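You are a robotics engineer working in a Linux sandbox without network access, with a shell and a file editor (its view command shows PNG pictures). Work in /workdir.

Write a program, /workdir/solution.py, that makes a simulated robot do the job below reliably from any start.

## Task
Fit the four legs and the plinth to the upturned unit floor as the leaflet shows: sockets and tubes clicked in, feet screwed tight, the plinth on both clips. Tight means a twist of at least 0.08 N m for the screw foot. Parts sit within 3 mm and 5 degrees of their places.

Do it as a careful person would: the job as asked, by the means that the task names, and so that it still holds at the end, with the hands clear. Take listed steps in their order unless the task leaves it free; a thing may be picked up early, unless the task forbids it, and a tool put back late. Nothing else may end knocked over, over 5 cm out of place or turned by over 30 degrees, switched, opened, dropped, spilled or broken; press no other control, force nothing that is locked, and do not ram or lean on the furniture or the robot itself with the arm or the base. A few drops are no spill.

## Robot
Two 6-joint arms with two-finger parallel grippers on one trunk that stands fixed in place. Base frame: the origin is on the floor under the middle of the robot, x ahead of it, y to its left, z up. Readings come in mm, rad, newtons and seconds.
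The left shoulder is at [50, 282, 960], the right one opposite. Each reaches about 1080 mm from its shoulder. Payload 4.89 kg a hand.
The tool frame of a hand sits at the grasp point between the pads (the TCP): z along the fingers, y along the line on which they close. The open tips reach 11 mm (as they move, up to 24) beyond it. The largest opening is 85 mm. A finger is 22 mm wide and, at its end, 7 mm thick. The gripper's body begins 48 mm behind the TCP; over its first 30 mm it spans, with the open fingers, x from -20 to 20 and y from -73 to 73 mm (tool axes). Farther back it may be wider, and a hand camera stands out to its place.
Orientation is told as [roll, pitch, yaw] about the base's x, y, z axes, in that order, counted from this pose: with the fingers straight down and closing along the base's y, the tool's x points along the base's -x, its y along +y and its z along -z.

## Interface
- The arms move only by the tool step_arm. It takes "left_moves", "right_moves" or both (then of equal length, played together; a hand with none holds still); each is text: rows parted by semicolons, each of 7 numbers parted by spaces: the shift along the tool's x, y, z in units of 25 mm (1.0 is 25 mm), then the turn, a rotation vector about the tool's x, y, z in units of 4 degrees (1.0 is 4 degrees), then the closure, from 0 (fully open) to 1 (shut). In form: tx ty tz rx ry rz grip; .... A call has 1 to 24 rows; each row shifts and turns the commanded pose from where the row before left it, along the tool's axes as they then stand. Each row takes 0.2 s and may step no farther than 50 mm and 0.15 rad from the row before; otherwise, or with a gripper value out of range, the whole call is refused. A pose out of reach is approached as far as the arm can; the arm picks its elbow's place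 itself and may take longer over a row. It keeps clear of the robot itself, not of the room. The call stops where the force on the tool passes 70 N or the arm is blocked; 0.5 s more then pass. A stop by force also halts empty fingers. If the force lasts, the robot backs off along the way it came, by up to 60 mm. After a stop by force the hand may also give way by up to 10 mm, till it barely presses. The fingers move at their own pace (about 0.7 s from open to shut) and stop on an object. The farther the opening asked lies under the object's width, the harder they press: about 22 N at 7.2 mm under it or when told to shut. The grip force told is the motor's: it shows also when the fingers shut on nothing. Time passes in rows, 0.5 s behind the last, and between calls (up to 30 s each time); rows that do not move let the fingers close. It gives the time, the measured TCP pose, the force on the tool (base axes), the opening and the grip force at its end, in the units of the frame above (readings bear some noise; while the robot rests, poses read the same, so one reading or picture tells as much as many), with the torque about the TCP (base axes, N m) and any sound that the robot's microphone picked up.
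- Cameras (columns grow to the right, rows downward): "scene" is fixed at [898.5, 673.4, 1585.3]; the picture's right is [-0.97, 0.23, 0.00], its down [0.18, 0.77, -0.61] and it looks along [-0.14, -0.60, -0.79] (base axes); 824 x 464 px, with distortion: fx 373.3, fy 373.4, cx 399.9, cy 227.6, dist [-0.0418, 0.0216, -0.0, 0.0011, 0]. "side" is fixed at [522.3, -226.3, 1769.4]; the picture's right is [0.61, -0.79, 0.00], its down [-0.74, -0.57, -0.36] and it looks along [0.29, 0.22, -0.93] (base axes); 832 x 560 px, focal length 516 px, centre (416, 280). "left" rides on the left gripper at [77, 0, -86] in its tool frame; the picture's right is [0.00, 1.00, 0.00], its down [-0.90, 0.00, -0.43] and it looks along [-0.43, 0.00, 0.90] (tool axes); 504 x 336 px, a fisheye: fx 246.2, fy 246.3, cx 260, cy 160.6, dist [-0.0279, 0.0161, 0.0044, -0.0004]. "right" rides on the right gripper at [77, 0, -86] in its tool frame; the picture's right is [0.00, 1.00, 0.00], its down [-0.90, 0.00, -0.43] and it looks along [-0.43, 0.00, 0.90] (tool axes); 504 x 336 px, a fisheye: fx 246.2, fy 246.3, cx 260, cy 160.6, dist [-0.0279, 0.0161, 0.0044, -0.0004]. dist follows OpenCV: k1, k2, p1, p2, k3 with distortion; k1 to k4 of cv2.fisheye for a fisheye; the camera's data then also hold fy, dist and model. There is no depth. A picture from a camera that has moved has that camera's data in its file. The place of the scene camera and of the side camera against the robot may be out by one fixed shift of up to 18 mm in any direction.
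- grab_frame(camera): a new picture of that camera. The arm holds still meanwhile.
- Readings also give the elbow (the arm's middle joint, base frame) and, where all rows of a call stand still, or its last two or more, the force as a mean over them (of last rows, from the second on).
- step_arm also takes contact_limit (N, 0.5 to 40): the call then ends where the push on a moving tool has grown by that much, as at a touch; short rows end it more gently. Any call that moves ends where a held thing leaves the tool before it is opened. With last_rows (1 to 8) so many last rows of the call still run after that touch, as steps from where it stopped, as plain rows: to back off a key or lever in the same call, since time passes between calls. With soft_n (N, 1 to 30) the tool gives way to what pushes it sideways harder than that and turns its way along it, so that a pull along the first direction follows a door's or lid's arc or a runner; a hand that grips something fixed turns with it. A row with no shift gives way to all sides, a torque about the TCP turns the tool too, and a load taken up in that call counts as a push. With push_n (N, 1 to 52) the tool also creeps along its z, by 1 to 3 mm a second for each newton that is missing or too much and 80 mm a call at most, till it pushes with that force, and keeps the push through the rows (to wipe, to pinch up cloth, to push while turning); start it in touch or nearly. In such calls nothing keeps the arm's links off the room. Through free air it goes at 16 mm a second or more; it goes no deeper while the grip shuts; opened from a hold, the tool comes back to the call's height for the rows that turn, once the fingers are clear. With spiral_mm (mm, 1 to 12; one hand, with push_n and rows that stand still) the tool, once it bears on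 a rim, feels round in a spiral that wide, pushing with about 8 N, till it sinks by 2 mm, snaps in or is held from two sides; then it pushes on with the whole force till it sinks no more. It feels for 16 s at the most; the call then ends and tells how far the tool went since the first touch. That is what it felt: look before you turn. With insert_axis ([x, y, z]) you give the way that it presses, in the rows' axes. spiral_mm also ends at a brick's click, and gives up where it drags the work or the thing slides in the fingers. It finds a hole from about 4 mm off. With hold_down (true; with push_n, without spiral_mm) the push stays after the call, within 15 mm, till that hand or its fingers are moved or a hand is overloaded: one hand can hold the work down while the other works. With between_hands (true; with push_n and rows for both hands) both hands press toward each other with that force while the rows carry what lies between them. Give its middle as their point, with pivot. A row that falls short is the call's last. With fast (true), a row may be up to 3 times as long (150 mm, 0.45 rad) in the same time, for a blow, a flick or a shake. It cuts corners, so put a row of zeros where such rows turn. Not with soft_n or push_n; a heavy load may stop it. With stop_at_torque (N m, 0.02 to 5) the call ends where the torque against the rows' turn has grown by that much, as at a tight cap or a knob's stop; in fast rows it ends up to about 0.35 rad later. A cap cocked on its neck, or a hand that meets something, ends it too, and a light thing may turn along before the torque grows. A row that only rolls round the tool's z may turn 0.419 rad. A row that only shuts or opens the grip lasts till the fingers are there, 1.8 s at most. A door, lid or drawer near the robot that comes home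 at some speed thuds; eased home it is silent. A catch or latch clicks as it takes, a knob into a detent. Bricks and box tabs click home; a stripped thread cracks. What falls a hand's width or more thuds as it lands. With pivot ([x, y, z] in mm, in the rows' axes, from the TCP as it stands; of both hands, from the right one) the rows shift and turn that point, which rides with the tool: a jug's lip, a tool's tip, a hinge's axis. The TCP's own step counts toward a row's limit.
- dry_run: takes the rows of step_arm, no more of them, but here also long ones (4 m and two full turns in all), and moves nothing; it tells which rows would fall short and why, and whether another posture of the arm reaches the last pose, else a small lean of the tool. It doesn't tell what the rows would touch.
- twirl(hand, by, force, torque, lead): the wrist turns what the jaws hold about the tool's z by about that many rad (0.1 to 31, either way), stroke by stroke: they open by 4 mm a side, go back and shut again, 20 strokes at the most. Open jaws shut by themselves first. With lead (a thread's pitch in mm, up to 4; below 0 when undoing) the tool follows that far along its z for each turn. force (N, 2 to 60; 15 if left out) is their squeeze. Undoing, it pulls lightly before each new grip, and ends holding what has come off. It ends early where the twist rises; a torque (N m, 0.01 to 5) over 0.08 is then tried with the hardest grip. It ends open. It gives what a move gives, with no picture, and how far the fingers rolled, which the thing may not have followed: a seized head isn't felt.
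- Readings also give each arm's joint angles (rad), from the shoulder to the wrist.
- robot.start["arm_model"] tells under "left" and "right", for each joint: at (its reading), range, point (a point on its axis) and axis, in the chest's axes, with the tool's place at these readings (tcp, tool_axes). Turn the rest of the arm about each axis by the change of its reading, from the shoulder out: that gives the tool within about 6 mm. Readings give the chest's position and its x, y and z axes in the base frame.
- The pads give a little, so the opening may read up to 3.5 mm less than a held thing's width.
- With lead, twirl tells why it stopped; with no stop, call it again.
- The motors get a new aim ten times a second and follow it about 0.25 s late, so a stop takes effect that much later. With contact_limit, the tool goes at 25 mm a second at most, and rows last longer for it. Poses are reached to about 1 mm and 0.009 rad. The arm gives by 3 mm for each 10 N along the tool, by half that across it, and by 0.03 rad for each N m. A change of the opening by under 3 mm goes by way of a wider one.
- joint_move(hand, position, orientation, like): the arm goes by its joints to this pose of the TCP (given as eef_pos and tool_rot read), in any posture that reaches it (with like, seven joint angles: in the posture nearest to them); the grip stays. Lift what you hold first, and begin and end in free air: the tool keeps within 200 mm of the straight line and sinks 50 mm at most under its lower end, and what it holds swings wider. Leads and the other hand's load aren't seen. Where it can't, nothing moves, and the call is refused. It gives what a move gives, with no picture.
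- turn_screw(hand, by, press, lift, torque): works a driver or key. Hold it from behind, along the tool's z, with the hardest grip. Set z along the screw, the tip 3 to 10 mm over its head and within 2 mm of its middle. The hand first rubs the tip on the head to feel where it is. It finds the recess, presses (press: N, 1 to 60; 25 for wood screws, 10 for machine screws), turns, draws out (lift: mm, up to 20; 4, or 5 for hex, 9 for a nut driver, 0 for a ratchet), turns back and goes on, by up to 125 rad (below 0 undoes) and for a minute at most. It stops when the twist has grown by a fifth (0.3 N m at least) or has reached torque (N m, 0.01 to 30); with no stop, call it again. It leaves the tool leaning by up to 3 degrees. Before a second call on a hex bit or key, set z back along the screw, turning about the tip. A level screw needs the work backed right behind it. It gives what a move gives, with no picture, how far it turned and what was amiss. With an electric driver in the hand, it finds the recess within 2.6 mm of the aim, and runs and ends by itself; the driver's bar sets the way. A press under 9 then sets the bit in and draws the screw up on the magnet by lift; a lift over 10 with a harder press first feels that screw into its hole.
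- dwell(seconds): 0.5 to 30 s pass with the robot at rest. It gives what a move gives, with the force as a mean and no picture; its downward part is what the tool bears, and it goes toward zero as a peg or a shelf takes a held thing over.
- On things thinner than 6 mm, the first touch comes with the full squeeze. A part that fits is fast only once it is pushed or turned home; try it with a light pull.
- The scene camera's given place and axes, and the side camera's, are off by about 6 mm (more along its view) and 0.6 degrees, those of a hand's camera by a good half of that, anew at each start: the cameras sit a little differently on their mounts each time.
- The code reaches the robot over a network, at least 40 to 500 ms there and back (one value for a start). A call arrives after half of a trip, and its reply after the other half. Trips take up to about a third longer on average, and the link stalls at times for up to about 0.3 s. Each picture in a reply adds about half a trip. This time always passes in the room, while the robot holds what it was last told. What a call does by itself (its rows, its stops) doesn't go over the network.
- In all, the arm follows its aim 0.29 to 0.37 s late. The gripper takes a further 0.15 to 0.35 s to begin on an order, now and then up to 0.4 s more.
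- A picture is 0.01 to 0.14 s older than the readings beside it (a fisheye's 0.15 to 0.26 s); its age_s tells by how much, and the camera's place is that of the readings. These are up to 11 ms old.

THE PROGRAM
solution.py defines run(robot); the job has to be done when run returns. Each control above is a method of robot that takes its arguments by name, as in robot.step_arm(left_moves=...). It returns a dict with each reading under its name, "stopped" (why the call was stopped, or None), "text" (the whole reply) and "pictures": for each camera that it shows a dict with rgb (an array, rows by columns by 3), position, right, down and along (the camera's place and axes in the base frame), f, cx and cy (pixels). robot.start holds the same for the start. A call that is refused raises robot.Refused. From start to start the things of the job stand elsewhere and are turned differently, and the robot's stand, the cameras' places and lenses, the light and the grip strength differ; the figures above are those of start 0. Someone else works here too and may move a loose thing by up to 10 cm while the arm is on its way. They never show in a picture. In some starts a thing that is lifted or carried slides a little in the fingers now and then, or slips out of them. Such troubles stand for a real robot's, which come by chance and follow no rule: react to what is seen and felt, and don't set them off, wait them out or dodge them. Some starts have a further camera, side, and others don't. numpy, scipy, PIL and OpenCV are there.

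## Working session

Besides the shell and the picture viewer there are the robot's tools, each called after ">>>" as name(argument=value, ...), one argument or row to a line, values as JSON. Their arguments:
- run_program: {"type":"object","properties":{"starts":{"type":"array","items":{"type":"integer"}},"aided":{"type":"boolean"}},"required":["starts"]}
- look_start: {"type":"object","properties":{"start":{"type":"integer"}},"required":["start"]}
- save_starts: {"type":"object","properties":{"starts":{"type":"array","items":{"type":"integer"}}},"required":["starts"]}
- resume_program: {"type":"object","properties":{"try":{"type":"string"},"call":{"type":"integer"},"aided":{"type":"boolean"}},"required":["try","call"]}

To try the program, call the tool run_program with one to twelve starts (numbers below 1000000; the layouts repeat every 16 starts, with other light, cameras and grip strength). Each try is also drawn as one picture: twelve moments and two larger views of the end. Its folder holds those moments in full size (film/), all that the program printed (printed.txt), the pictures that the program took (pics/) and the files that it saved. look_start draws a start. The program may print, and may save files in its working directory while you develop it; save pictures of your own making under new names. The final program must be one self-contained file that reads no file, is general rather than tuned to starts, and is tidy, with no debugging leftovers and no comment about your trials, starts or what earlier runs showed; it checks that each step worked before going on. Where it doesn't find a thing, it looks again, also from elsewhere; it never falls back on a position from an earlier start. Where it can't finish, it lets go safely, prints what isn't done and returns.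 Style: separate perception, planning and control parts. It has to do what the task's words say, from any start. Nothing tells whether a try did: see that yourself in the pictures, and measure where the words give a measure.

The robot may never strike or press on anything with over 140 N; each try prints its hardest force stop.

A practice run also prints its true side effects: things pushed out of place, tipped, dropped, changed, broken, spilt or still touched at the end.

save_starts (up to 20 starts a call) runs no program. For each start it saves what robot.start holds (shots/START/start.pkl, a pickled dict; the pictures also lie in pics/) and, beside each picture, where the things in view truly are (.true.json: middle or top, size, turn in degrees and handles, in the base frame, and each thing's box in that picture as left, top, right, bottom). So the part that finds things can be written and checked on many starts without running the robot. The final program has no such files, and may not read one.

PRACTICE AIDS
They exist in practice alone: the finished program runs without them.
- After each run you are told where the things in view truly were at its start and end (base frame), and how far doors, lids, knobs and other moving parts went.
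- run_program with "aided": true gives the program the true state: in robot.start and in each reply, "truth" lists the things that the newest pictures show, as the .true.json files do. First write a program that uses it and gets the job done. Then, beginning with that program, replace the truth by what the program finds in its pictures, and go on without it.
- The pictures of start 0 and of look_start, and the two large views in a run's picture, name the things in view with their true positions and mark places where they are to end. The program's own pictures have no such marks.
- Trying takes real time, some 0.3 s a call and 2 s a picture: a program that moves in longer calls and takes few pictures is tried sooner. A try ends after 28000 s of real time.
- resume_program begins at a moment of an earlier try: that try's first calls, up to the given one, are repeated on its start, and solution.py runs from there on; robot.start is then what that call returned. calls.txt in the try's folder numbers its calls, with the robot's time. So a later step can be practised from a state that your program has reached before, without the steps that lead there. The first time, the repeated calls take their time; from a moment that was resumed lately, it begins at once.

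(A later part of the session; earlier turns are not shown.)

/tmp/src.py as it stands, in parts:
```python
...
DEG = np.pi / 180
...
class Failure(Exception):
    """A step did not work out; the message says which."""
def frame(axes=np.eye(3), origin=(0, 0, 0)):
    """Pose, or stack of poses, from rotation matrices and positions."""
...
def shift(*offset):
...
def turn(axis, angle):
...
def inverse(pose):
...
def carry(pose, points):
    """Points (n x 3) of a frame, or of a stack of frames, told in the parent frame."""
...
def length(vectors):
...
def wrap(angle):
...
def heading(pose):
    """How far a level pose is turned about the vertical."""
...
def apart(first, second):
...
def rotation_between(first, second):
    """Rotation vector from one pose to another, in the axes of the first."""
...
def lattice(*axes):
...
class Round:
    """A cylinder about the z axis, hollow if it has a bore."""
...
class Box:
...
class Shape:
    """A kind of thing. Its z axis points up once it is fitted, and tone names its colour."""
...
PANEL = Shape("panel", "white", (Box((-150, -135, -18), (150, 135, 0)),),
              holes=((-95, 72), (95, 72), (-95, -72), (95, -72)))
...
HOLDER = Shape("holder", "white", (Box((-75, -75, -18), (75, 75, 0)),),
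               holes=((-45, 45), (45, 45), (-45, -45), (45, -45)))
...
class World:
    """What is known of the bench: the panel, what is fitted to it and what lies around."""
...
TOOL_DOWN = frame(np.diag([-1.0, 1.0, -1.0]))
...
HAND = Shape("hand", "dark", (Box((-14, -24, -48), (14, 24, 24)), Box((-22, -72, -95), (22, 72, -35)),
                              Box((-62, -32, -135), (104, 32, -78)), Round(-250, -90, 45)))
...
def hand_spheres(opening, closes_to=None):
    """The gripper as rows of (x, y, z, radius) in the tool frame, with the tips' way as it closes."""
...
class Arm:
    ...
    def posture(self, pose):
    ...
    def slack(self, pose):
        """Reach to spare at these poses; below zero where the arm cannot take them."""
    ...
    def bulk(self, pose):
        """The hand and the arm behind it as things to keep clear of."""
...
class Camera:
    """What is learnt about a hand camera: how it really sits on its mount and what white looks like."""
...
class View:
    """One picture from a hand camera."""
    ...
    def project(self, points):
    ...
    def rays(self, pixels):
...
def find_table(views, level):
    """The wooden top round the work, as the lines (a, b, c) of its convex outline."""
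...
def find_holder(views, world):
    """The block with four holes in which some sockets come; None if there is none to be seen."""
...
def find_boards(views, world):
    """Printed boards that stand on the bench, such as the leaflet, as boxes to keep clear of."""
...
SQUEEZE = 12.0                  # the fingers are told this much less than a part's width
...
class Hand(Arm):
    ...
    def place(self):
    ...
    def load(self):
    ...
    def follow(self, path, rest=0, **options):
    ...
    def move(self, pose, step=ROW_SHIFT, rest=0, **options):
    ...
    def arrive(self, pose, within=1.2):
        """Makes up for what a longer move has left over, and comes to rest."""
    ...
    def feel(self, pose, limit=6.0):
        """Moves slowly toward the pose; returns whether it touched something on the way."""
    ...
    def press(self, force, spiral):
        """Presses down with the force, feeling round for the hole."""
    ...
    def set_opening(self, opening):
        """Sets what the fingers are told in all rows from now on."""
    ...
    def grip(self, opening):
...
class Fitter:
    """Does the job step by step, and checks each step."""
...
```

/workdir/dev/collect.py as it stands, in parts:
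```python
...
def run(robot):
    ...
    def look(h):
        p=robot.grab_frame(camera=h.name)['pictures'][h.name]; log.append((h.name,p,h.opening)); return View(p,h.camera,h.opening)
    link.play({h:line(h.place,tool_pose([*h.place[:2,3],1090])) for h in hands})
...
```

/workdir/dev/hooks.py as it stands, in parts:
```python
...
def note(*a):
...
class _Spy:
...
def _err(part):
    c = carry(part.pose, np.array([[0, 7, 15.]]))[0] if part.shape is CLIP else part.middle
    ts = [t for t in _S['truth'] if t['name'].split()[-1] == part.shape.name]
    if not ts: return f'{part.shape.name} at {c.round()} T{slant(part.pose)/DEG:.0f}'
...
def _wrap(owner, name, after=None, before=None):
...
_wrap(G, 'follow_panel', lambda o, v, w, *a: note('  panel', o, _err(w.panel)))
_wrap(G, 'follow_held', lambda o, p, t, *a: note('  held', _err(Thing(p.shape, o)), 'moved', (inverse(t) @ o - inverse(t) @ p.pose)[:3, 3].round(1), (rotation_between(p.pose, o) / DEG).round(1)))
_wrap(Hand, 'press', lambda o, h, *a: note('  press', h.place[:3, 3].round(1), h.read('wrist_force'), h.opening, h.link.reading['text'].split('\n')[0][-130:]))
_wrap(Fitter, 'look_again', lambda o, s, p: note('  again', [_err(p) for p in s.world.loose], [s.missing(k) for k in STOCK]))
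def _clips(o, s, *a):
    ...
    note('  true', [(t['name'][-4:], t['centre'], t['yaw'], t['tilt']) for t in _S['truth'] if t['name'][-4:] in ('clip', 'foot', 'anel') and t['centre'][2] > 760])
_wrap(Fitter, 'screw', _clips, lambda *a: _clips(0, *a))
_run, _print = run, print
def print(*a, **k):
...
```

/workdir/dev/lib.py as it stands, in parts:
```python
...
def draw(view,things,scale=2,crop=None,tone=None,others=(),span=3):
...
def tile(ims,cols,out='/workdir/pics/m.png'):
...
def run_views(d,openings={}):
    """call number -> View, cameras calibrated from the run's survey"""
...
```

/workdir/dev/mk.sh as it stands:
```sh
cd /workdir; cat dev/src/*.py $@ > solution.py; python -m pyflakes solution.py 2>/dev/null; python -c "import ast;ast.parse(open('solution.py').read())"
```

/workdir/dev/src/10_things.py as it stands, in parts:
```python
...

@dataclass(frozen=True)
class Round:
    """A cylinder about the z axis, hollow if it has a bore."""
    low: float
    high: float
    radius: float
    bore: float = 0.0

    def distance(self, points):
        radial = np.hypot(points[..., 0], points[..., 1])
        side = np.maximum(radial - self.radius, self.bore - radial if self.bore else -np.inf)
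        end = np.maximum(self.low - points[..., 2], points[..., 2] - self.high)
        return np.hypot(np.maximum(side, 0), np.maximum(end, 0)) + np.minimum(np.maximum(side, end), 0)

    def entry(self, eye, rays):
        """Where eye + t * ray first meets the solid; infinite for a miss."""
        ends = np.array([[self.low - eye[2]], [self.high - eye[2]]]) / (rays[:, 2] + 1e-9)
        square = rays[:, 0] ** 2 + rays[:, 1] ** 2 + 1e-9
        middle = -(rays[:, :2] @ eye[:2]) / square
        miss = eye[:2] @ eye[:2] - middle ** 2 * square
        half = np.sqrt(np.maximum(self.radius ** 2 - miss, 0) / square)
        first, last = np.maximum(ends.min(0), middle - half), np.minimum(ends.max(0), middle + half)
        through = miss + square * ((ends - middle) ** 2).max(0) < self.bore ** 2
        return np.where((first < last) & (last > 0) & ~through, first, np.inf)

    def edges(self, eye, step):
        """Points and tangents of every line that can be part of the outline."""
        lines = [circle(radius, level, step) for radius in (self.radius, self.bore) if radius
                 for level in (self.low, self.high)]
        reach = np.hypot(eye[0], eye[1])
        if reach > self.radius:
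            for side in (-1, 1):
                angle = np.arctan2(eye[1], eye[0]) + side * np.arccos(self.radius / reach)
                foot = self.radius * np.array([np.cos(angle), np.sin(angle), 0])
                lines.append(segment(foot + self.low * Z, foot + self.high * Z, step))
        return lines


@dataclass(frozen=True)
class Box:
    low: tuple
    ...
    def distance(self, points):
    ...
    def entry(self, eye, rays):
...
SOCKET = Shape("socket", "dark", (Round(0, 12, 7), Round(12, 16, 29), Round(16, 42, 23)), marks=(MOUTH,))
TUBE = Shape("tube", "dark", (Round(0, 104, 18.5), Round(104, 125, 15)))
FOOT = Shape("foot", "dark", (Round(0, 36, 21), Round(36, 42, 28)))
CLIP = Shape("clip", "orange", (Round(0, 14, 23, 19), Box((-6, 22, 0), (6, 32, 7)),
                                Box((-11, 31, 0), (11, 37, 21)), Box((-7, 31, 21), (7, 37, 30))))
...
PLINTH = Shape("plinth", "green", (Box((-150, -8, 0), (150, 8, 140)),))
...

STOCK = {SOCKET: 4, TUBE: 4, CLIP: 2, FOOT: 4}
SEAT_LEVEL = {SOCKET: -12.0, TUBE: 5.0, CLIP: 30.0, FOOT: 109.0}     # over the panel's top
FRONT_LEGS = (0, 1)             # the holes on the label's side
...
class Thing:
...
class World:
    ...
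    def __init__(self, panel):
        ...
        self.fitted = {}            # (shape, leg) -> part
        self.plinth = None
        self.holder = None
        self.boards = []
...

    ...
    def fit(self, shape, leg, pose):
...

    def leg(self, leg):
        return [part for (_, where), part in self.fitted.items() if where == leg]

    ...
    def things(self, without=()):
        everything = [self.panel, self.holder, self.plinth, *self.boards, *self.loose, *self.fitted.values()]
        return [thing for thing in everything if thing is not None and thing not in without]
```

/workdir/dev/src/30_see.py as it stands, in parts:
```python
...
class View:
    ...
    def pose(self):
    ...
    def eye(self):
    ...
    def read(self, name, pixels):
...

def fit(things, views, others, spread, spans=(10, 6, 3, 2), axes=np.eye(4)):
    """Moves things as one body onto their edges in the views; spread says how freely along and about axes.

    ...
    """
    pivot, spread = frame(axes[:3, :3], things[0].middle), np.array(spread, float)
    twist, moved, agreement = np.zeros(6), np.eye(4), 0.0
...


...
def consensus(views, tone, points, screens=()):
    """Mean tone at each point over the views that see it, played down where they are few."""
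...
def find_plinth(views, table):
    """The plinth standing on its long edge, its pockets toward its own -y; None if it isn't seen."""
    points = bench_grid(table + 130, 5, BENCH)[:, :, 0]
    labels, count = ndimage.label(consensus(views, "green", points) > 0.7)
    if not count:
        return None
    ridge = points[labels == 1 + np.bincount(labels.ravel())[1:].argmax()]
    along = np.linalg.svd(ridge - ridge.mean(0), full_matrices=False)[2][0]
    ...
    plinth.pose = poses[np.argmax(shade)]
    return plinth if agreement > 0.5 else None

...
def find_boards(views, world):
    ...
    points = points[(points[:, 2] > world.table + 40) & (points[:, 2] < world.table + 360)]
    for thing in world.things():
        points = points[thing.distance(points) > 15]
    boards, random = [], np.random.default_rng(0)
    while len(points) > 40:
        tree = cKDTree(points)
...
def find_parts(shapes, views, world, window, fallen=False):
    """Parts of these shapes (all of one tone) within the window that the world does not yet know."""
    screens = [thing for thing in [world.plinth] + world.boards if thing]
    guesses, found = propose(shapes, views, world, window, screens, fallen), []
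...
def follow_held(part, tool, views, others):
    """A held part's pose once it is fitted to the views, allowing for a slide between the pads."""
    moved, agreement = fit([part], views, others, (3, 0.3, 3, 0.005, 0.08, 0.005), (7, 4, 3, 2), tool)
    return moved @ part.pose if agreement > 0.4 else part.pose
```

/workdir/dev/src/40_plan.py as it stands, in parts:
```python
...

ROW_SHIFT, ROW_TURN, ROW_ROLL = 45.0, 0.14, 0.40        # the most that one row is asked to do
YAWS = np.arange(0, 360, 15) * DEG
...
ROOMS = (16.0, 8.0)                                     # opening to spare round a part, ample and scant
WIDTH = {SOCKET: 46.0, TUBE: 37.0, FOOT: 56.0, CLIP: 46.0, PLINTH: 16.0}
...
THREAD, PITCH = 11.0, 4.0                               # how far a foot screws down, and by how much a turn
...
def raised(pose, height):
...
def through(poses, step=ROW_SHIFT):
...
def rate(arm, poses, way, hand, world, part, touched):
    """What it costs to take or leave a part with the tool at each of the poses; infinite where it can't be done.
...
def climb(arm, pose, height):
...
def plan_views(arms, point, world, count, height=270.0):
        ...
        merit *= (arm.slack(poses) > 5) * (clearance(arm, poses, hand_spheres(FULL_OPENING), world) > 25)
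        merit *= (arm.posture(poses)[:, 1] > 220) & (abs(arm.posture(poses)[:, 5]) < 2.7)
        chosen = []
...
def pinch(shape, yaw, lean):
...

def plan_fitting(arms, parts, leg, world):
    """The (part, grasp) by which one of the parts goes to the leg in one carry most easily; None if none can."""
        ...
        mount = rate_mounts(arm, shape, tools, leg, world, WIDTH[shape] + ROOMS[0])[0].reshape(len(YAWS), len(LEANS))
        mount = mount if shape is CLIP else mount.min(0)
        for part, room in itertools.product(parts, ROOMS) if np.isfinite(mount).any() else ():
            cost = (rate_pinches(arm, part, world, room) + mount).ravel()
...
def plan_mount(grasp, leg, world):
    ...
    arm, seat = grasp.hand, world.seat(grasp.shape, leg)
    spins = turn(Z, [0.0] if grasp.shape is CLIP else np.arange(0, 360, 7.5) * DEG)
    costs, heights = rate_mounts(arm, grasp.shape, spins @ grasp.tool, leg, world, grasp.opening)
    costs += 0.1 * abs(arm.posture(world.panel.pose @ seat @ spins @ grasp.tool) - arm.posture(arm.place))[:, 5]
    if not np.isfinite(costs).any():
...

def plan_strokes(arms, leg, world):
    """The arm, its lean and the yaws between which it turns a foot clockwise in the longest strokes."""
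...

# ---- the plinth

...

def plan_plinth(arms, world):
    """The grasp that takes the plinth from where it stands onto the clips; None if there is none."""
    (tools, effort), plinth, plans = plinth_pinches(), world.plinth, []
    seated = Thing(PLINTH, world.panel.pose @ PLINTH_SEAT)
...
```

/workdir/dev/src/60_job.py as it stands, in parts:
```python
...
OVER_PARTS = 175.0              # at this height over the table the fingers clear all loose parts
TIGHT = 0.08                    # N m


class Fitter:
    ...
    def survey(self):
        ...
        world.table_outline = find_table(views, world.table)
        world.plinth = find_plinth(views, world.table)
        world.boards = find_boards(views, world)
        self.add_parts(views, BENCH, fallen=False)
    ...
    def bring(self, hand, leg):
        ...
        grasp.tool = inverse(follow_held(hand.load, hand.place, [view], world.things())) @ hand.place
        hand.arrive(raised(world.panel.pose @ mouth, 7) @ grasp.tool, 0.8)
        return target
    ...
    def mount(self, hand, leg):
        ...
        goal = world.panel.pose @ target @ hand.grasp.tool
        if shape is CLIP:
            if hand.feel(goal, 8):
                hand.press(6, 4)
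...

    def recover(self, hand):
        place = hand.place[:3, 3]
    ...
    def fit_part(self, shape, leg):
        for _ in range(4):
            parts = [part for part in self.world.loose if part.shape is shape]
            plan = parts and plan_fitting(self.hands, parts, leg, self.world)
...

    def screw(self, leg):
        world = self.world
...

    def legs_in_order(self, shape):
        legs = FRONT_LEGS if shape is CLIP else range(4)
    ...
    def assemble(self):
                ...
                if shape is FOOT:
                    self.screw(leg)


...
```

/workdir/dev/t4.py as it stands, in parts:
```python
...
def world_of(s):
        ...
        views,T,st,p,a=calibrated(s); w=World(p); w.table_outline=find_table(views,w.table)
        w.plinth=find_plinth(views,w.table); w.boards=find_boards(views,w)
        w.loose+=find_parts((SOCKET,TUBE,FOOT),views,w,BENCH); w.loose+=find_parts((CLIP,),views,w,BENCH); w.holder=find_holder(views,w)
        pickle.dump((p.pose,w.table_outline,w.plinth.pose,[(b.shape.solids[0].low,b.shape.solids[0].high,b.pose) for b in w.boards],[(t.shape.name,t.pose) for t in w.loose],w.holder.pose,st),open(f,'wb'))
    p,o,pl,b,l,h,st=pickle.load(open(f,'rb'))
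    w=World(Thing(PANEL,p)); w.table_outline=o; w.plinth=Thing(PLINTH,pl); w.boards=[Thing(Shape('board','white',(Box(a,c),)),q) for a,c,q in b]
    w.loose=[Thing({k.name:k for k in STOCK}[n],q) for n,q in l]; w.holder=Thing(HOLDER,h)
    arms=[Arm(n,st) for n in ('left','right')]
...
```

View /workdir/pics/m.png

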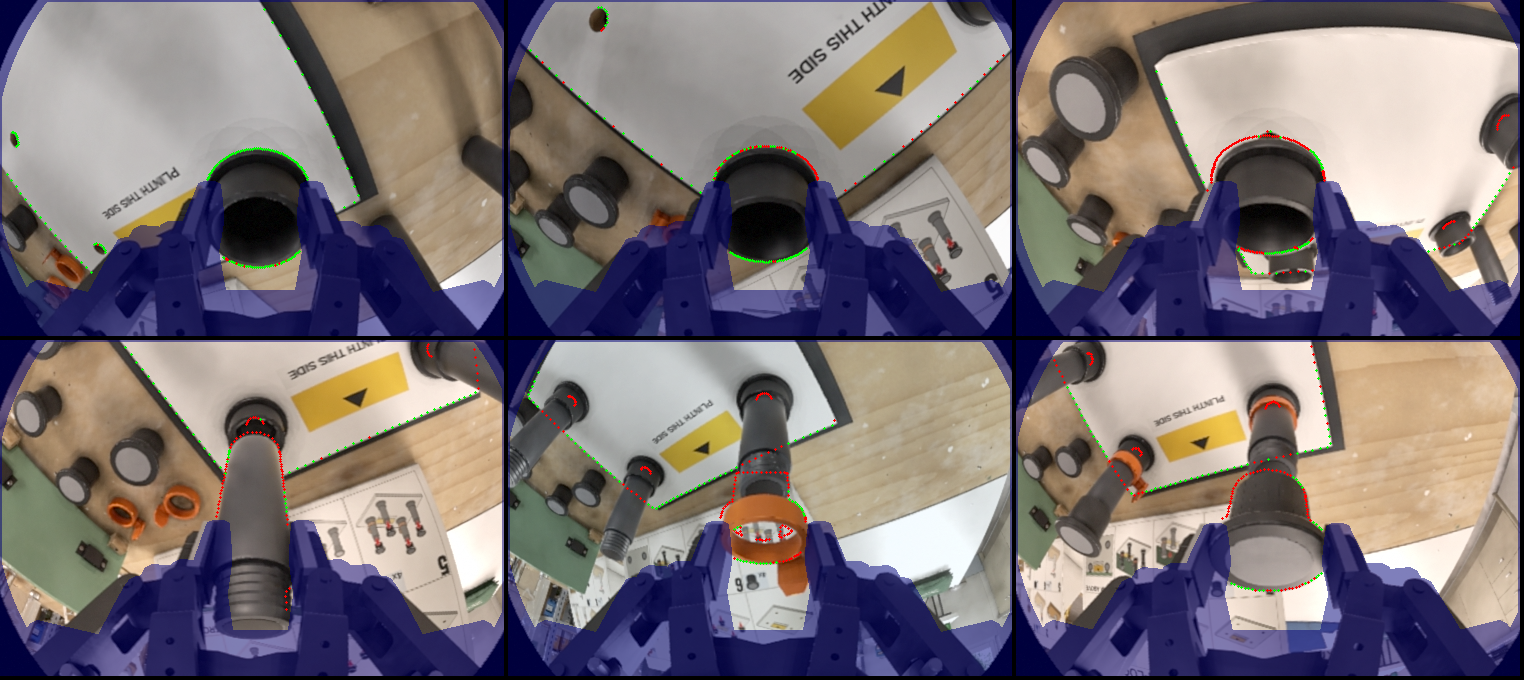

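```bash
cd /workdir; head -1 runs/012_start7/log.txt | python -c "print(input()[-120:])"; python - <<'E'
exec(open('/workdir/dev/sub.py').read())
# perception
sub('30_see.py','spans=(10, 6, 3, 2), axes=np.eye(4)):','spans=(10, 6, 3, 2), pivot=None):','how freely along and about axes.','how freely in the pivot frame.',
'pivot, spread = frame(axes[:3, :3], things[0].middle), np.array(spread, float)','pivot, spread = shift(*things[0].middle) if pivot is None else pivot, np.array(spread, float)',
'(3, 0.3, 3, 0.005, 0.08, 0.005), (7, 4, 3, 2), tool)','(0.8, 0.1, 0.8, 0.001, 0.015, 0.001), (7, 4, 3, 2), tool)',
'screens = [thing for thing in [world.plinth] + world.boards if thing]','screens = world.stock(PLINTH) + world.boards')
open('/workdir/dev/src/30_see.py','a').write('''

def find_tongue(clip, views, others):
    """The pose of a clip on its leg, whichever way it faces, and the share of its outline that agrees."""
    poses = clip.pose @ turn(Z, np.arange(0, 360, 6) * DEG)
    tongue = lattice((-8, 0, 8), (34,), (6, 14, 22)).reshape(-1, 3)
    turned = Thing(CLIP, poses[consensus(views, "orange", carry(poses, tongue), others).mean(1).argmax()])
    moved, agreement = fit([turned], views, others, (0.5, 0.5, 1, 0, 0, 0.2), (6, 4, 3, 2))
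    return moved @ turned.pose, agreement
''')
sub('10_things.py','''        self.plinth = None
''','','self.holder, self.plinth, ','self.holder, ','STOCK = {SOCKET: 4, TUBE: 4, CLIP: 2, FOOT: 4}','STOCK = {SOCKET: 4, TUBE: 4, CLIP: 2, FOOT: 4, PLINTH: 1}',
'''    def leg(self''','''    def stock(self, shape):
        return [part for part in self.loose if part.shape is shape]

    def leg(self''')
# planning
sub('40_plan.py','def plan_plinth(arms, world):','def plan_plinth(arms, plinth, world):','(tools, effort), plinth, plans = plinth_pinches(), world.plinth, []','(tools, effort), plans = plinth_pinches(), []',
'''        mount = mount if shape is CLIP else mount.min(0)
''','''        mount = np.min([np.roll(mount, -steps, 0) + spin_cost(shape, spin) for steps, spin in enumerate(YAWS)], 0)
''','''    spins = turn(Z, [0.0] if grasp.shape is CLIP else np.arange(0, 360, 7.5) * DEG)
    costs, heights = rate_mounts(arm, grasp.shape, spins @ grasp.tool, leg, world, grasp.opening)
''','''    angles = np.arange(0, 360, 7.5) * DEG
    spins = turn(Z, angles)
    costs, heights = rate_mounts(arm, grasp.shape, spins @ grasp.tool, leg, world, grasp.opening)
    costs += spin_cost(grasp.shape, angles)
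''','''def plan_fitting(''','''def spin_cost(shape, spin):
    """A clip is best put on a little short of facing outward, as tightening the foot turns it on clockwise."""
    return 0.2 * ((spin - 44 * DEG) % (2 * np.pi)) * (shape is CLIP)


def plan_fitting(''','''        merit *= (arm.posture(poses)[:, 1] > 220)''','''        for thing in world.things():
            if thing.distance(point[None])[0] > 1:
                merit *= thing.entry(point, seen_from[:, :3, 3] - point) > 1
        merit *= (arm.posture(poses)[:, 1] > 220)''')
between('40_plan.py','def plan_strokes(','# ---- the plinth','''@dataclass
class Strokes:
    """How a hand turns a foot: leaning by lean, clockwise from the yaw first to the yaw last."""
    hand: Arm
    seat: np.ndarray
    lean: float
    first: float
    last: float

    def at(self, yaw, level=0.0):
        return raised(self.seat, level) @ pinch(FOOT, yaw, self.lean)

    def arc(self, start, end, levels=(0.0, 0.0), step=ROW_ROLL):
        count = int(abs(end - start) / min(step, ROW_TURN if self.lean else ROW_ROLL)) + 2
        return list(self.at(np.linspace(start, end, count), np.linspace(*levels, count)))

    @property
    def yaw(self):
        middle = (self.first + self.last) / 2
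        return middle + wrap(heading(inverse(self.seat) @ self.hand.place @ TOOL_DOWN) - middle)


def plan_strokes(arms, leg, world):
    """The way to turn a leg's foot in the longest strokes."""
    seat = world.panel.pose @ world.seat(FOOT, leg)
    foot, hand, plans = Thing(FOOT, raised(seat, THREAD)), hand_spheres(WIDTH[FOOT] + ROOMS[0]), []
    for arm, lean in itertools.product(arms, np.array([0, 6, 12, 18, 26, 34]) * DEG):
        yaws = arm.posture(seat @ TOOL_DOWN)[0] - heading(seat) + np.arange(18, -19, -1) * 7.5 * DEG
        clear = np.isfinite(rate(arm, foot.pose @ pinch(FOOT, yaws, lean), 32 * Z, hand, world, foot, world.leg(leg)))
        runs, count = ndimage.label(clear)
        stroke = yaws[runs == 1 + np.bincount(runs)[1:].argmax()] if count else yaws[:1]
        if stroke[0] - stroke[-1] > 85 * DEG:
            ease = (stroke[0] - stroke[-1]) * (3 if lean == 0 else 1 - lean) + 0.3 * (apart(arm.place, seat) < 150)
            plans.append((ease + arm.slack(seat @ TOOL_DOWN) / 1000, Strokes(arm, seat, lean, stroke[0], stroke[-1])))
    if not plans:
        raise Failure("no arm reaches a foot to turn it")
    return max(plans, key=lambda plan: plan[0])[1]


''')
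sub('40_plan.py','ROW_SHIFT, ROW_TURN, ROW_ROLL = 45.0, 0.14, 0.40 ','ROW_SHIFT, ROW_TURN, ROW_ROLL = 45.0, 0.14, 0.38 ')
# job
sub('60_job.py','''        world.plinth = find_plinth(views, world.table)
''','''        world.loose += find_plinth(views, world.table)
''','parts = [part for part in self.world.loose if part.shape is shape]','parts = self.world.stock(shape)',
'hand.arrive(raised(world.panel.pose @ mouth, 7) @ grasp.tool, 0.8)','''if hand.feel(raised(world.panel.pose @ mouth, 6) @ grasp.tool):
            hand.move(raised(hand.place, 4))''')
sub('30_see.py','''its pockets toward its own -y; None if it isn't seen."""''','''its pockets toward its own -y, as a list of one or none."""''','''    if not count:
        return None
    ridge''','''    if not count:
        return []
    ridge''','return plinth if agreement > 0.5 else None','return [plinth] if agreement > 0.5 else []')
between('60_job.py','        if shape is CLIP:\n            if hand.feel','    def recover(','''        if shape in (SOCKET, TUBE):
            hand.press(25, 5)
            if "snap" not in self.link.heard:
                raise Failure(f"the {shape.name} did not click in")
        else:
            hand.feel(goal)
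            if hand.place[2, 3] - goal[2, 3] > 4:
                hand.press(6, 4)
            if hand.place[2, 3] - goal[2, 3] > 5:
                raise Failure(f"the {shape.name} did not go down to its place")
        world.fit(shape, leg, target)
        self.let_go(hand)
        if shape is CLIP:
            world.fit(shape, leg, world.seat(shape, leg) @ turn(Z, heading(target)))

''')
between('60_job.py','    def screw(','    def legs_in_order','''    def take_foot(self, strokes, level):
        """Comes down round a foot, and closes on it across the first stroke's grip to set the leg upright."""
        hand, yaw = strokes.hand, strokes.first - 85 * DEG
        hand.set_opening(WIDTH[FOOT] + ROOMS[0])
        self.travel(hand, strokes.at(yaw, level + 32))
        if hand.feel(strokes.at(yaw, level)):
            raise Failure("the fingers met something on their way to a foot")
        self.stroke(strokes, yaw, 0, level)

    def stroke(self, strokes, start, angle, level=0.0, step=ROW_ROLL, **options):
        """Closes on the foot at the yaw start, turns it clockwise and opens; returns how far, and if it was stopped."""
        hand, stopped = strokes.hand, False
        hand.follow(strokes.arc(strokes.yaw, start, (level, level)))
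        hand.arrive(strokes.at(start, level), 0.8)
        hand.grip(WIDTH[FOOT] - SQUEEZE)
        if not hand.holds(FOOT):
            raise Failure("the fingers did not close on a foot")
        if angle:
            levels = level, max(level - PITCH * angle / (2 * np.pi) - 0.5, 0)
            stopped = hand.follow(strokes.arc(start, start - angle, levels, step), **options)
        turned = start - strokes.yaw
        hand.grip(WIDTH[FOOT] + ROOMS[0])
        return turned, stopped

    def leave_foot(self, hand):
        hand.follow(through(climb(hand, hand.place, hand.place[2, 3] + 40), 20))

    def tighten(self, leg):
        """Screws a foot down till it holds the twist asked for on two grips running."""
        world = self.world
        strokes = plan_strokes(self.hands, leg, world)
        level = world.fitted[FOOT, leg].pose[2, 3] - strokes.seat[2, 3]
        self.take_foot(strokes, level)
        turns, holds = 0.0, 0
        while holds < 2:
            if turns > 6:
                raise Failure("a foot turns without coming tight")
            start, angle, step = strokes.first, strokes.first - strokes.last, ROW_ROLL
            if holds:
                start = min(strokes.yaw + 90 * DEG, strokes.first)
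                angle, step = 40 * DEG, 0.07
            turned, stopped = self.stroke(strokes, start, angle, level, step, stop_at_torque=TIGHT + 0.005)
            turns += turned / (2 * np.pi) + 0.05 * stopped
            level = max(level - PITCH * turned / (2 * np.pi), 0)
            holds = holds + 1 if stopped and level < 2.5 else 0
            world.fit(FOOT, leg, raised(world.seat(FOOT, leg), level))
            if holds == 1:
                self.stroke(strokes, strokes.first, 20 * DEG, step=0.1)
        self.leave_foot(strokes.hand)
        self.tight.add(leg)

    def clip_angle(self, leg, hand):
        """How far clockwise a leg has to turn for its clip to face outward; a little below zero if it is past."""
        world, clip = self.world, self.world.fitted[CLIP, leg]
        views = self.look_at(carry(clip.pose, np.array([[0, 40, 24.0]]))[0], 3, [hand], 215)
        clip.pose, agreement = find_tongue(clip, views, world.things([clip]))
        if agreement < 0.4:
            raise Failure("a clip is not to be seen on its leg")
        return (heading(inverse(world.panel.pose) @ clip.pose) + FACING) % (2 * np.pi) - FACING

    def face_clip(self, leg):
        """Turns a whole leg on by its tight foot, which takes the clip along, till the tongue points outward."""
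        strokes, clip = plan_strokes(self.hands, leg, self.world), self.world.fitted[CLIP, leg]
        for _ in range(7):
            angle = self.clip_angle(leg, strokes.hand)
            if angle < FACING:
                return
            angle -= 0.5 * DEG if angle < 20 * DEG else 10 * DEG
            clip.pose = clip.pose @ turn(Z, -angle)
            self.take_foot(strokes, 0)
            while angle > 0.5 * DEG:
                part = min(angle, strokes.first - strokes.last)
                self.stroke(strokes, strokes.first, part, step=max(part / 12, 0.03))
                angle -= part
            self.leave_foot(strokes.hand)
        raise Failure("a clip does not come to face outward")

    # ---- the plinth

    def hang_plinth(self, hand):
        world, grasp = self.world, hand.grasp
        run_in = plan_run_in(grasp, world)
        self.travel(hand, run_in[0])
        if hand.follow(through(run_in, 20)):
            raise Failure("the plinth met something on its way to the legs")
        hand.arrive(run_in[-1])
        views = self.look_at(carry(world.panel.pose, np.array([[0, 100, 70.0]]))[0], 3, [self.other(hand)])
        moved, agreement = fit([hand.load], views, world.things() + hand.bulk(hand.place), (5, 0.3, 5, 0.002, 0.05, 0.002), (12, 8, 4, 3, 2), hand.place)
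        note('plinth', agreement, _err(hand.load), _err(Thing(PLINTH, moved @ hand.load.pose)))
        grasp.tool = inverse(moved @ hand.load.pose) @ hand.place
        hand.arrive(world.panel.pose @ PLINTH_READY @ grasp.tool, 0.8)
        seated = world.panel.pose @ PLINTH_SEAT @ grasp.tool
        touched = hand.move(world.panel.pose @ shift(0, -3, 31) @ PLINTH_SEAT @ grasp.tool, 1.0, contact_limit=2.0)
        note('in', touched, inverse(world.panel.pose) @ hand.load.pose[:, 3], hand.read('wrist_force'))
        for _ in range(8):
            touched = hand.feel(raised(hand.place, -5), 8)
            note('down', touched, inverse(world.panel.pose) @ hand.load.pose[:, 3], hand.read('wrist_force'), hand.read('moment'))
            if touched:
                break
        self.let_go(hand)

    def fit_plinth(self):
        plinth = self.world.stock(PLINTH)[0]
        grasp = plan_plinth(self.hands, plinth, self.world)
        if grasp is None:
            raise Failure("the plinth is out of reach")
        self.pick(plinth, grasp)
        self.hang_plinth(grasp.hand)

''')
sub('60_job.py','''                    self.screw(leg)
''','''                    self.tighten(leg)
                    if leg in FRONT_LEGS:
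                        self.face_clip(leg)
        self.fit_plinth()
''','TIGHT = 0.08                    # N m\n','TIGHT = 0.08                    # N m\nFACING = 2.5 * DEG              # a clip this near to outward takes the plinth\n')
s=open('/workdir/dev/hooks.py').read()
s=s.replace("_wrap(Fitter, 'screw', _clips, lambda *a: _clips(0, *a))","""_wrap(Fitter, 'tighten', _clips)
_wrap(Fitter, 'stroke', lambda o, s, st, a, b, *r, **k: b and note('  stroke', round(b / DEG), round(o[0] / DEG), o[1], r[:1], st.hand.name, round(st.lean / DEG)))
_wrap(Fitter, 'clip_angle', lambda o, s, leg, h: note('  clip', round(o / DEG, 1), _err(s.world.fitted[CLIP, leg])))""")
s=s.replace("c = carry(part.pose, np.array([[0, 7, 15.]]))[0] if part.shape is CLIP else part.middle","c = carry(part.pose, np.array([[0, 7, 15.] if part.shape is CLIP else [0, -4, 70.]]))[0] if part.shape in (CLIP, PLINTH) else part.middle")
s=s.replace("t['name'].split()[-1] == part.shape.name]","t['name'].split()[-1] == part.shape.name]").replace("note('  held', _err(Thing(p.shape, o)), 'moved', (inverse(t) @ o - inverse(t) @ p.pose)[:3, 3].round(1), (rotation_between(p.pose, o) / DEG).round(1))","note('  held', _err(p), '->', _err(Thing(p.shape, o)).split('err')[-1])")
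s=s.replace("h.opening, h.link.reading['text'].split('\\n')[0][-130:])","h.opening)")
open('/workdir/dev/hooks.py','w').write(s)
E
sed -i 's/w.plinth=find_plinth(views,w.table); w.boards/w.loose+=find_plinth(views,w.table); w.boards/; s/w.table_outline,w.plinth.pose,/w.table_outline,w.loose[0].pose,/; s/for t in w.loose\],w.holder/for t in w.loose[1:]],w.holder/; s/w.plinth=Thing(PLINTH,pl); //; s/for n,q in l\]; w.holder/for n,q in l]+[Thing(PLINTH,pl)]; w.holder/; s/a,l,y0,y1=plan_strokes(arms,leg,w); out.append(f.({a.name\[0\]}{l\/DEG:.0f},{(y0-y1)\/DEG:.0f}).)/k=plan_strokes(arms,leg,w); out.append(f"({k.hand.name[0]}{k.lean\/DEG:.0f},{(k.first-k.last)\/DEG:.0f})")/' dev/t4.py
sed -i 's/    for a in arms: a.place=.*/    for a,b in zip(arms,arms[::-1]): a.place=a.parking; a.partner=b.bulk(b.parking)/' dev/t4.py
(python dev/t4.py 0 2 > /tmp/o1 2>&1 & python dev/t4.py 4 13 > /tmp/o2 2>&1; wait); cat /tmp/o1 /tmp/o2
```

```text
 'right_elbow', 'chest position', 'chest axes', 'taken', 'truth', 'pictures', 'arm_model'] /workdir/runs/012_start7 True
0 15s sl+8:0.7 sl+16:0.9 sl+0:0.7 sl+8:0.8 tl+8:0.7 tl+24:1.1 tl+0:0.7 tl+0:0.7 cr+40:4.1 cr+24:3.8 fl+16:1.1 (l6,150) fr+16:1.1 (r18,120) fl+8:0.9 (l0,270) fr+0:0.9 (r0,270)
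2 15s sl+24:1.0 sl+8:0.8 sl+8:0.8 sl+8:0.8 tr+16:0.9 tl+16:0.9 tl+40:1.8 tl+48:2.5 cr+16:3.1 cr+24:5.3 fr+16:1.0 (r12,135) fl+8:1.0 (l0,270) fr+8:0.9 (r0,270) fr+16:1.1 (l0,270)
4 15s sl+8:0.8 sl+0:0.8 sl+24:1.1 sl+24:1.5 tl+16:0.9 tl+0:0.7 tl+24:1.1 tl+32:1.3 cr+24:2.1 cl+32:4.6 fl+16:1.0 (l12,135) fl+0:0.9 (l0,270) fr+0:0.8 (l0,270) fl+0:0.8 (l0,270)
13 18s sl+8:0.7 sl+0:0.6 sl+0:0.6 sl+16:0.9 tl+8:0.7 tl+0:0.7 tl+0:0.7 tl+0:0.6 cr+8:2.5 cr+32:3.5 fr+8:0.9 (l0,270) fl+8:1.0 (l0,270) fr+0:0.8 (l0,270) fl+8:0.9 (l0,270)
```

```bash
cd /workdir; cat > dev/ck.py <<'E'

import pickle as _pk, copy as _cp
_SH = {k.name: k for k in (SOCKET, TUBE, FOOT, CLIP, PANEL, PLINTH, HOLDER, HAND)}
def _pack(t): return t and (t.shape.name if t.shape.name in _SH else (t.shape.solids[0].low, t.shape.solids[0].high), t.pose.copy())
def _unpack(p): return p and Thing(_SH[p[0]] if isinstance(p[0], str) else Shape('board', 'white', (Box(*p[0]),)), p[1])
def save_state(path, w, cams, extra):
    d = {k: v for k, v in vars(w).items() if k not in ('panel', 'holder', 'loose', 'fitted', 'boards', 'views')}
    _pk.dump((_pack(w.panel), _pack(w.holder), [_pack(t) for t in w.loose], [_pack(t) for t in w.boards],
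              {(s.name, l): _pack(t) for (s, l), t in w.fitted.items()}, d, [(c.correction, c.white) for c in cams], extra), open(path, 'wb'))
def load_state(path, cams):
    p, h, l, b, f, d, cs, extra = _pk.load(open(path, 'rb'))
    w = World(_unpack(p)); vars(w).update(d); w.holder = _unpack(h); w.loose = [_unpack(t) for t in l]; w.boards = [_unpack(t) for t in b]
    w.fitted = {(_SH[s], k): _unpack(t) for (s, k), t in f.items()}
    for c, (a, b) in zip(cams, cs): c.correction, c.white = a, b
    return w, extra
E
cat > /tmp/a.py <<'E'
exec(open('/workdir/dev/lib.py').read()); exec(open('/workdir/dev/ck.py').read())
get,views,p=run_views('011_start7'); w=World(p); w.table_outline=find_table(views,w.table); w.loose+=find_plinth(views,w.table); w.boards=find_boards(views,w); w.holder=find_holder(views,w)
for leg in range(4):
    for s in (SOCKET,TUBE,FOOT)+((CLIP,) if leg<2 else ()): w.fit(s,leg,w.seat(s,leg))
save_state('/workdir/dev/s7.pkl',w,[views[0].camera,views[1].camera],{})
E
python /tmp/a.py; cat > dev/x2.py <<'E'

def run(robot):
    f=Fitter(_Spy(robot)); f.world,_=load_state('/workdir/dev/s7.pkl',[h.camera for h in f.hands])
    try:
        for leg in (0,1): f.face_clip(leg)
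        note('CHECKPOINT'); save_state('faced.pkl',f.world,[h.camera for h in f.hands],{})
        f.fit_plinth()
        f.look_at(carry(f.world.panel.pose, np.array([[95, 100, 60.0]]))[0], 3, [f.hands[1]],230)
    except Exception: note(_tb.format_exc())
E
bash dev/mk.sh dev/ck.py dev/hooks.py dev/x2.py; cat > dev/lg.sh <<'E'
sed "s/\.0,/,/g; s/\.0\]/]/g; s/, /,/g; s/'//g; s/  */ /g; s/\[ /[/g; s/\. / /g; s/\.\]/]/g; s/stopped in row [0-9]* ([a-z ]*): //; s/; the comm[^|]*//; s/ | None//" /workdir/runs/$1/log.txt | cut -c1-${2:-200}
E
```

```text
(no output)
```

>>> resume_program(
  try="011_start7",
  call=475,
  aided=true,
)

```text
start 7: the program ran to its end; ended at 1487 s after 194 calls; force stops 0; side effects: none; picture: runs/013_start7/film.png
truly, at the start (base frame, mm): unit floor panel middle [760.0, 0.0, 731.0], turned -90.0 degrees; plinth clip middle [877.0, -236.0, 735.0], turned 179.0 degrees; plinth clip middle [851.0, -323.0, 735.0], turned -88.0 degrees; sage plinth middle [760.0, -401.0, 796.0], turned -180.0 degrees; leg socket middle [573.0, 406.0, 741.0], turned 154.0 degrees; leg socket middle [588.0, 206.0, 742.0], turned 37.0 degrees; leg socket middle [754.0, 405.0, 741.0], turned 0.0 degrees; leg socket middle [794.0, 283.0, 741.0], turned -61.0 degrees; leg tube middle [910.0, 196.0, 782.0], turned 79.0 degrees; leg tube middle [844.0, 424.0, 782.0], turned -97.0 degrees; leg tube middle [870.0, 333.0, 782.0], turned 88.0 degrees; leg tube middle [954.0, 344.0, 782.0], turned -175.0 degrees; screw foot middle [626.0, -196.0, 741.0], turned -103.0 degrees; screw foot middle [664.0, -285.0, 741.0], turned -3.0 degrees; screw foot middle [793.0, -213.0, 741.0], turned -136.0 degrees; screw foot middle [765.0,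 -318.0, 741.0], turned -97.0 degrees
truly, at the end (base frame, mm): unit floor panel middle [759.0, 1.0, 731.0], turned -90.0 degrees; plinth clip middle [838.0, -95.0, 785.0], turned -90.0 degrees; plinth clip middle [838.0, 96.0, 785.0], turned -91.0 degrees; sage plinth middle [872.0, 1.0, 810.0], turned -90.0 degrees; leg socket middle [831.0, 96.0, 749.0], turned 125.0 degrees; leg socket middle [832.0, -94.0, 749.0], turned 5.0 degrees; leg socket middle [687.0, 95.0, 750.0], turned -28.0 degrees; leg socket middle [688.0, -95.0, 749.0], turned -100.0 degrees; leg tube middle [831.0, -95.0, 808.0], turned 52.0 degrees; leg tube middle [831.0, 96.0, 808.0], turned -128.0 degrees; leg tube middle [687.0, -95.0, 808.0], turned -118.0 degrees; leg tube middle [686.0, 94.0, 808.0], turned 171.0 degrees; screw foot middle [831.0, -95.0, 869.0], turned -99.0 degrees; screw foot middle [831.0, 96.0, 869.0], turned 21.0 degrees; screw foot middle [686.0, 93.0, 870.0], turned -98.0 degrees; screw foot middle [687.0, -96.0, 870.0], turned -65.0 degrees
```

```bash
cd /workdir; bash dev/lg.sh 013_start7
```

```text
[7 t1076] clip 340.7 clip [837 93 784] err[-0.9 -1.2 -1.1] T0/0 dyaw-5.4
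[19 t1102] stroke 270 270 False () left 0
[26 t1118] stroke 61 60 False () left 0
[34 t1136] clip 32.4 clip [837 99 783] err[-0.1 -0.4 -2.1] T0/1 dyaw-0.6
[46 t1162] stroke 22 22 False () left 0
[54 t1179] clip 12.8 clip [837 96 783] err[-0.6 0.2 -2.3] T0/0 dyaw1.7
[69 t1210] stroke 12 12 False () left 0
[77 t1228] clip 4.1 clip [838 96 784] err[-0.1 0.5 -1.4] T0/0 dyaw4.0
[89 t1252] stroke 4 3 False () left 0
[97 t1270] clip -2.5 clip [838 95 784] err[-0.4 -0 -1.3] T0/0 dyaw0.5
[106 t1296] clip 9.8 clip [838 -94 785] err[-0.6 -0.5 -1.4] T0/1 dyaw-1.3
[123 t1330] stroke 9 9 False () right 0
[131 t1348] clip 5.4 clip [838 -93 785] err[-0.8 0.6 -0.4] T0/0 dyaw3.4
[145 t1375] stroke 5 5 False () right 0
[153 t1394] clip -0.3 clip [838 -94 784] err[-0.8 0.8 -0.7] T0/0 dyaw3.6
[153 t1394] CHECKPOINT
[153 t1394] PICK plinth [759 -404 795] T0 right lean 28 cost 1.8 open 32.0
[156 t1401] see True plinth [759 -400 795] err[-0.6 1.1 -1.1] T0/0 dyaw-0.0
[160 t1407] see True plinth [760 -400 795] err[-0.4 1.1 -1.2] T0/0 dyaw-0.1
[174 t1446] plinth 0.7303370786516854 plinth [881 1 841] err[0.1 -0.6 -0.3] T0/0 dyaw0.3 plinth [881 2 841] err[0.3 -0.4 -0.2] T0/0 dyaw0.3
[176 t1452] ! the force on the tool changed by as much as was asked; the 
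[176 t1452] in True [-0.56 116.28 31.43 1 ] [-0.9 0 -4.5]
[177 t1453] down False [-0.96 116.48 26.93 1 ] [0.4 0.4 -4.3] [-0.05 0 -0.02]
[178 t1454] down False [-0.56 117.28 21.13 1 ] [0 1 -4.7] [-0.04 -0.02 -0.02]
[179 t1455] down False [-0.66 117.18 16.83 1 ] [-0.1 -0.8 -4.3] [-0.07 0.02 0 ]
[180 t1456] down False [-0.76 116.88 11.83 1 ] [-0.7 0.8 -5.4] [-0.04 -0.01 0.01]
[181 t1458] down False [0.04 117.29 6.73 1 ] [-0.3 0.9 -4.7] [-0.01 0.05 0.01]
[182 t1459] down False [0.44 116.83 1.03 1 ] [0.3 0.7 -5.3] [-0.05 0.01 0.04]
[183 t1460] down False [-0.42 116.93 0.22 1 ] [-0.1 0.9 3.6] [-0.12 0.08 0.01]
[184 t1461] down False [-0.74 117.31 0.24 1 ] [-0.5 1.9 10.8] [-0.11 0.09 -0.04]
```

```bash
cd /workdir; ls runs/013_start7/pics/*.png | wc -l; head -3 runs/013_start7/calls.txt; grep -c grab runs/013_start7/calls.txt; cat >> dev/lib.py <<'E'
def pic_views(d,cams,opening=85):
    out=[]
    for f in sorted(glob.glob(f'/workdir/runs/{d}/pics/*.png'),key=lambda f:int(os.path.basename(f).split('_')[0])):
        n,h=os.path.basename(f)[:-4].split('_')
        if h in cams and int(n)>0:
            p=json.load(open(f[:-4]+'.json')); p['rgb']=cv2.imread(f)[...,::-1].copy(); out.append(View(p,cams[h],opening))
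    return out
exec(open('/workdir/dev/ck.py').read())
E
cat > /tmp/a.py <<'E'
exec(open('/workdir/dev/lib.py').read())
cams={'left':Camera(),'right':Camera()}; w,_=load_state('dev/s7.pkl',list(cams.values()))
V=pic_views('013_start7',cams); print(len(V)); ims=[]
for k,leg,true in ((0,0,-104),(3,0,-85),(7,1,-90)):
    vs=V[3*k:3*k+3]; c=w.fitted[CLIP,leg]; o=w.things([c]); t=Thing(CLIP,shift(*c.pose[:3,3])@turn(Z,true*DEG))
    for v in vs:
        u=v.project(t.middle); ims.append(draw(v,[t],3,(u[0]-45,u[1]-40,u[0]+45,u[1]+40),others=o))
tile(ims,5); a=cv2.imread('pics/m.png'); tile([v.rgb[...,::-1] for v in V[-3:]],3); b=cv2.imread('pics/m.png'); tile([a,b],1)
E
python /tmp/a.py
```

```text
33
1 1.9 s step_arm
2 5.2 s step_arm
3 5.6 s grab_frame
125
32
```

View /workdir/pics/m.png

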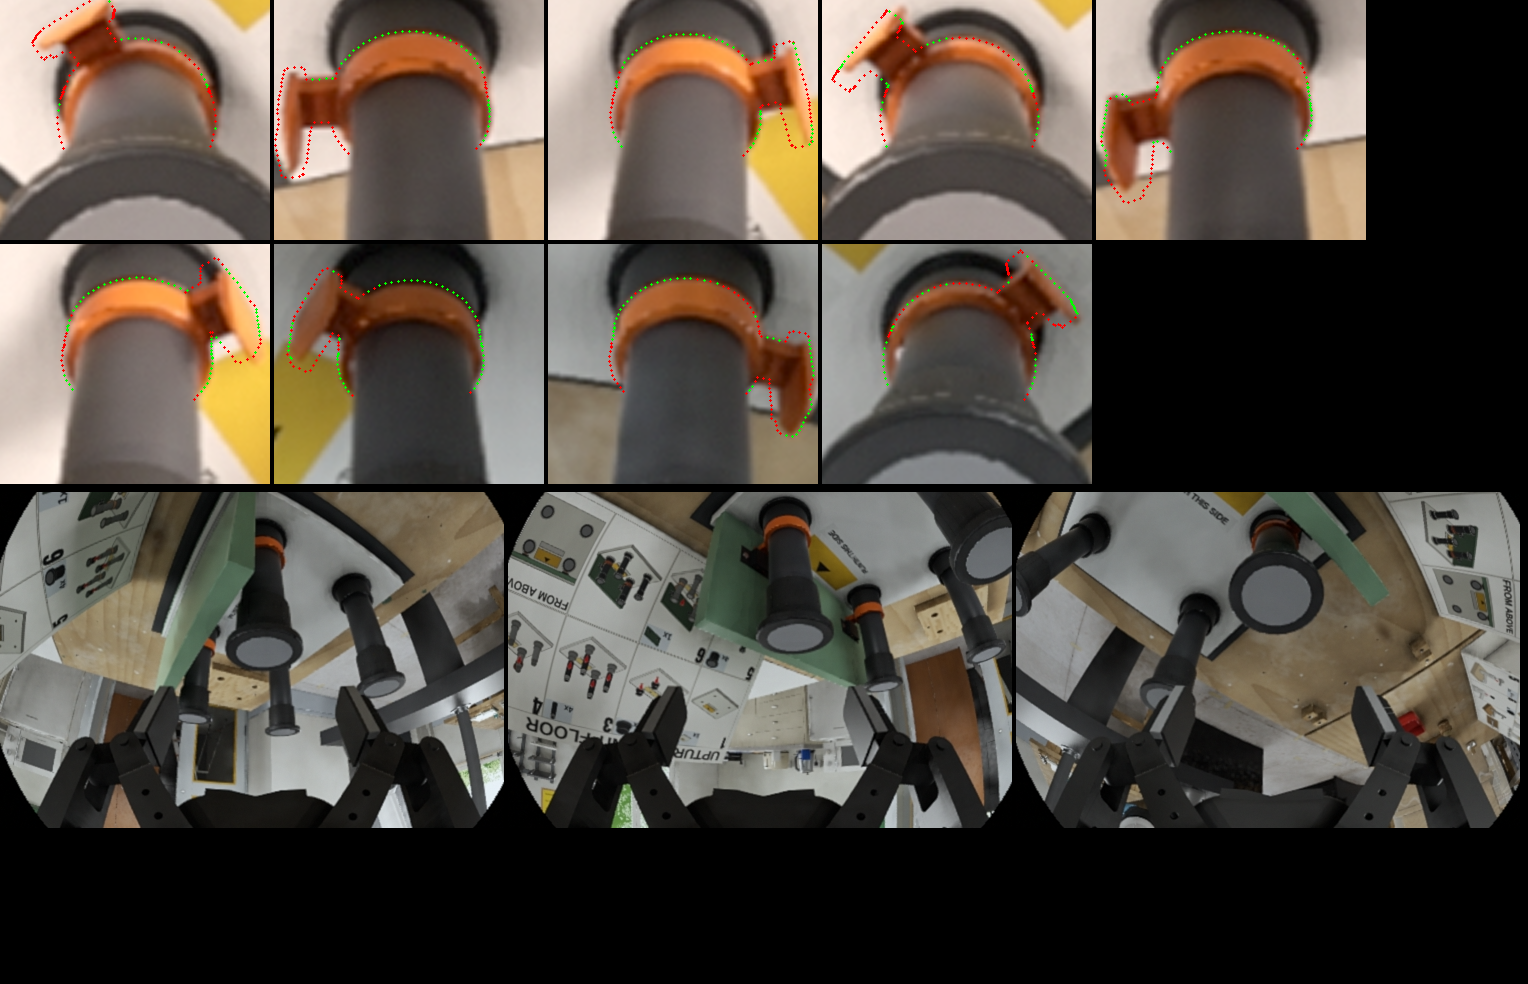

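```bash
cd /workdir; cat > /tmp/a.py <<'E'
exec(open('/workdir/dev/lib.py').read())
from scipy.optimize import least_squares
cams={'left':Camera(),'right':Camera()}; w,_=load_state('dev/s7.pkl',list(cams.values()))
V=pic_views('013_start7',cams)
sets=[(0,0,-104),(1,0,-57),(2,0,-79),(3,0,-90),(5,1,-79),(7,1,-94)]
def shape(p):
    ri,ro,hw,h1,hw2,h2,nw,n0,n1,t0=p
    return Shape('clip','orange',(Round(0,14,23,19),Box((-nw,22,n0),(nw,ri+1,n1)),Box((-hw,ri,t0),(hw,ro,h1)),Box((-hw2,ri,h1-1),(hw2,ro,h2))))
data=[]
for i,(k,leg,yaw) in enumerate(sets):
    c=w.fitted[CLIP,leg]; P=shift(*c.pose[:3,3])@turn(Z,yaw*DEG); o=[t for t in w.things([c]) if t.shape in (TUBE,FOOT)]
    for v in V[3*k:3*k+3]:
        tip=carry(P,np.array([[0,26,12.]]))[0]; u=v.project(tip).round(); px=lattice(np.arange(-26,27,1.5),np.arange(-26,27,1.5)).reshape(-1,2)+u
        r=v.rays(px); d=length(tip-v.eye); ok=np.ones(len(r),bool)
        for t in o:
            for dx in (-2,2): 
                for ax in (X,Y): ok&=t.entry(v.eye+dx*ax,r)>d+25
        e=v.read('orange edge',px); val=np.clip((v.read('orange',px)),0,1); ok&=np.isfinite(val)
        pts=v.eye+r[ok,None]*(d+np.arange(-26,40,1.5))[:,None]
        data.append((i,carry(inverse(P),pts.reshape(-1,3)).reshape(pts.shape).astype(np.float32),val[ok]))
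def res(x):
    s=shape(x[:10]); out=[]
    for i,pts,val in data:
        q=x[10+3*i:13+3*i]; out.append(1/(1+np.exp(np.clip(s.distance(pts-q).min(1)/0.4,-30,30)))-val)
    return np.concatenate(out+[x[10:]*.5])
x=np.r_[33.5,37,10,22,6,30,6,0,7,0,np.zeros(18)]
r=least_squares(res,x,diff_step=None,x_scale=1,max_nfev=8,jac=lambda x:(lambda r0:np.stack([(res(x+.25*e)-r0)/.25 for e in np.eye(len(x))],1))(res(x)))
print(r.x[:10],r.x[10:].reshape(-1,3).tolist().__repr__()[:0],r.x[10:].reshape(-1,3).T,r.cost,.5*(res(x)**2).sum())
E
time python /tmp/a.py
```

```text
[34.8 36.2 10.  23.7  6.4 29.9  7.7  0.8  8.   3.7]  [[ 0.5 -0.   0.1  0.2  0.2 -0.6]
 [-1.2 -1.  -0.6 -0.9  0.5  0.4]
 [-0.   0.1 -0.2 -0.3 -0.4 -0.2]] 148.60543519605466 324.30487316691415
real	0m35.571s
user	0m37.013s
sys	0m0.158s
```

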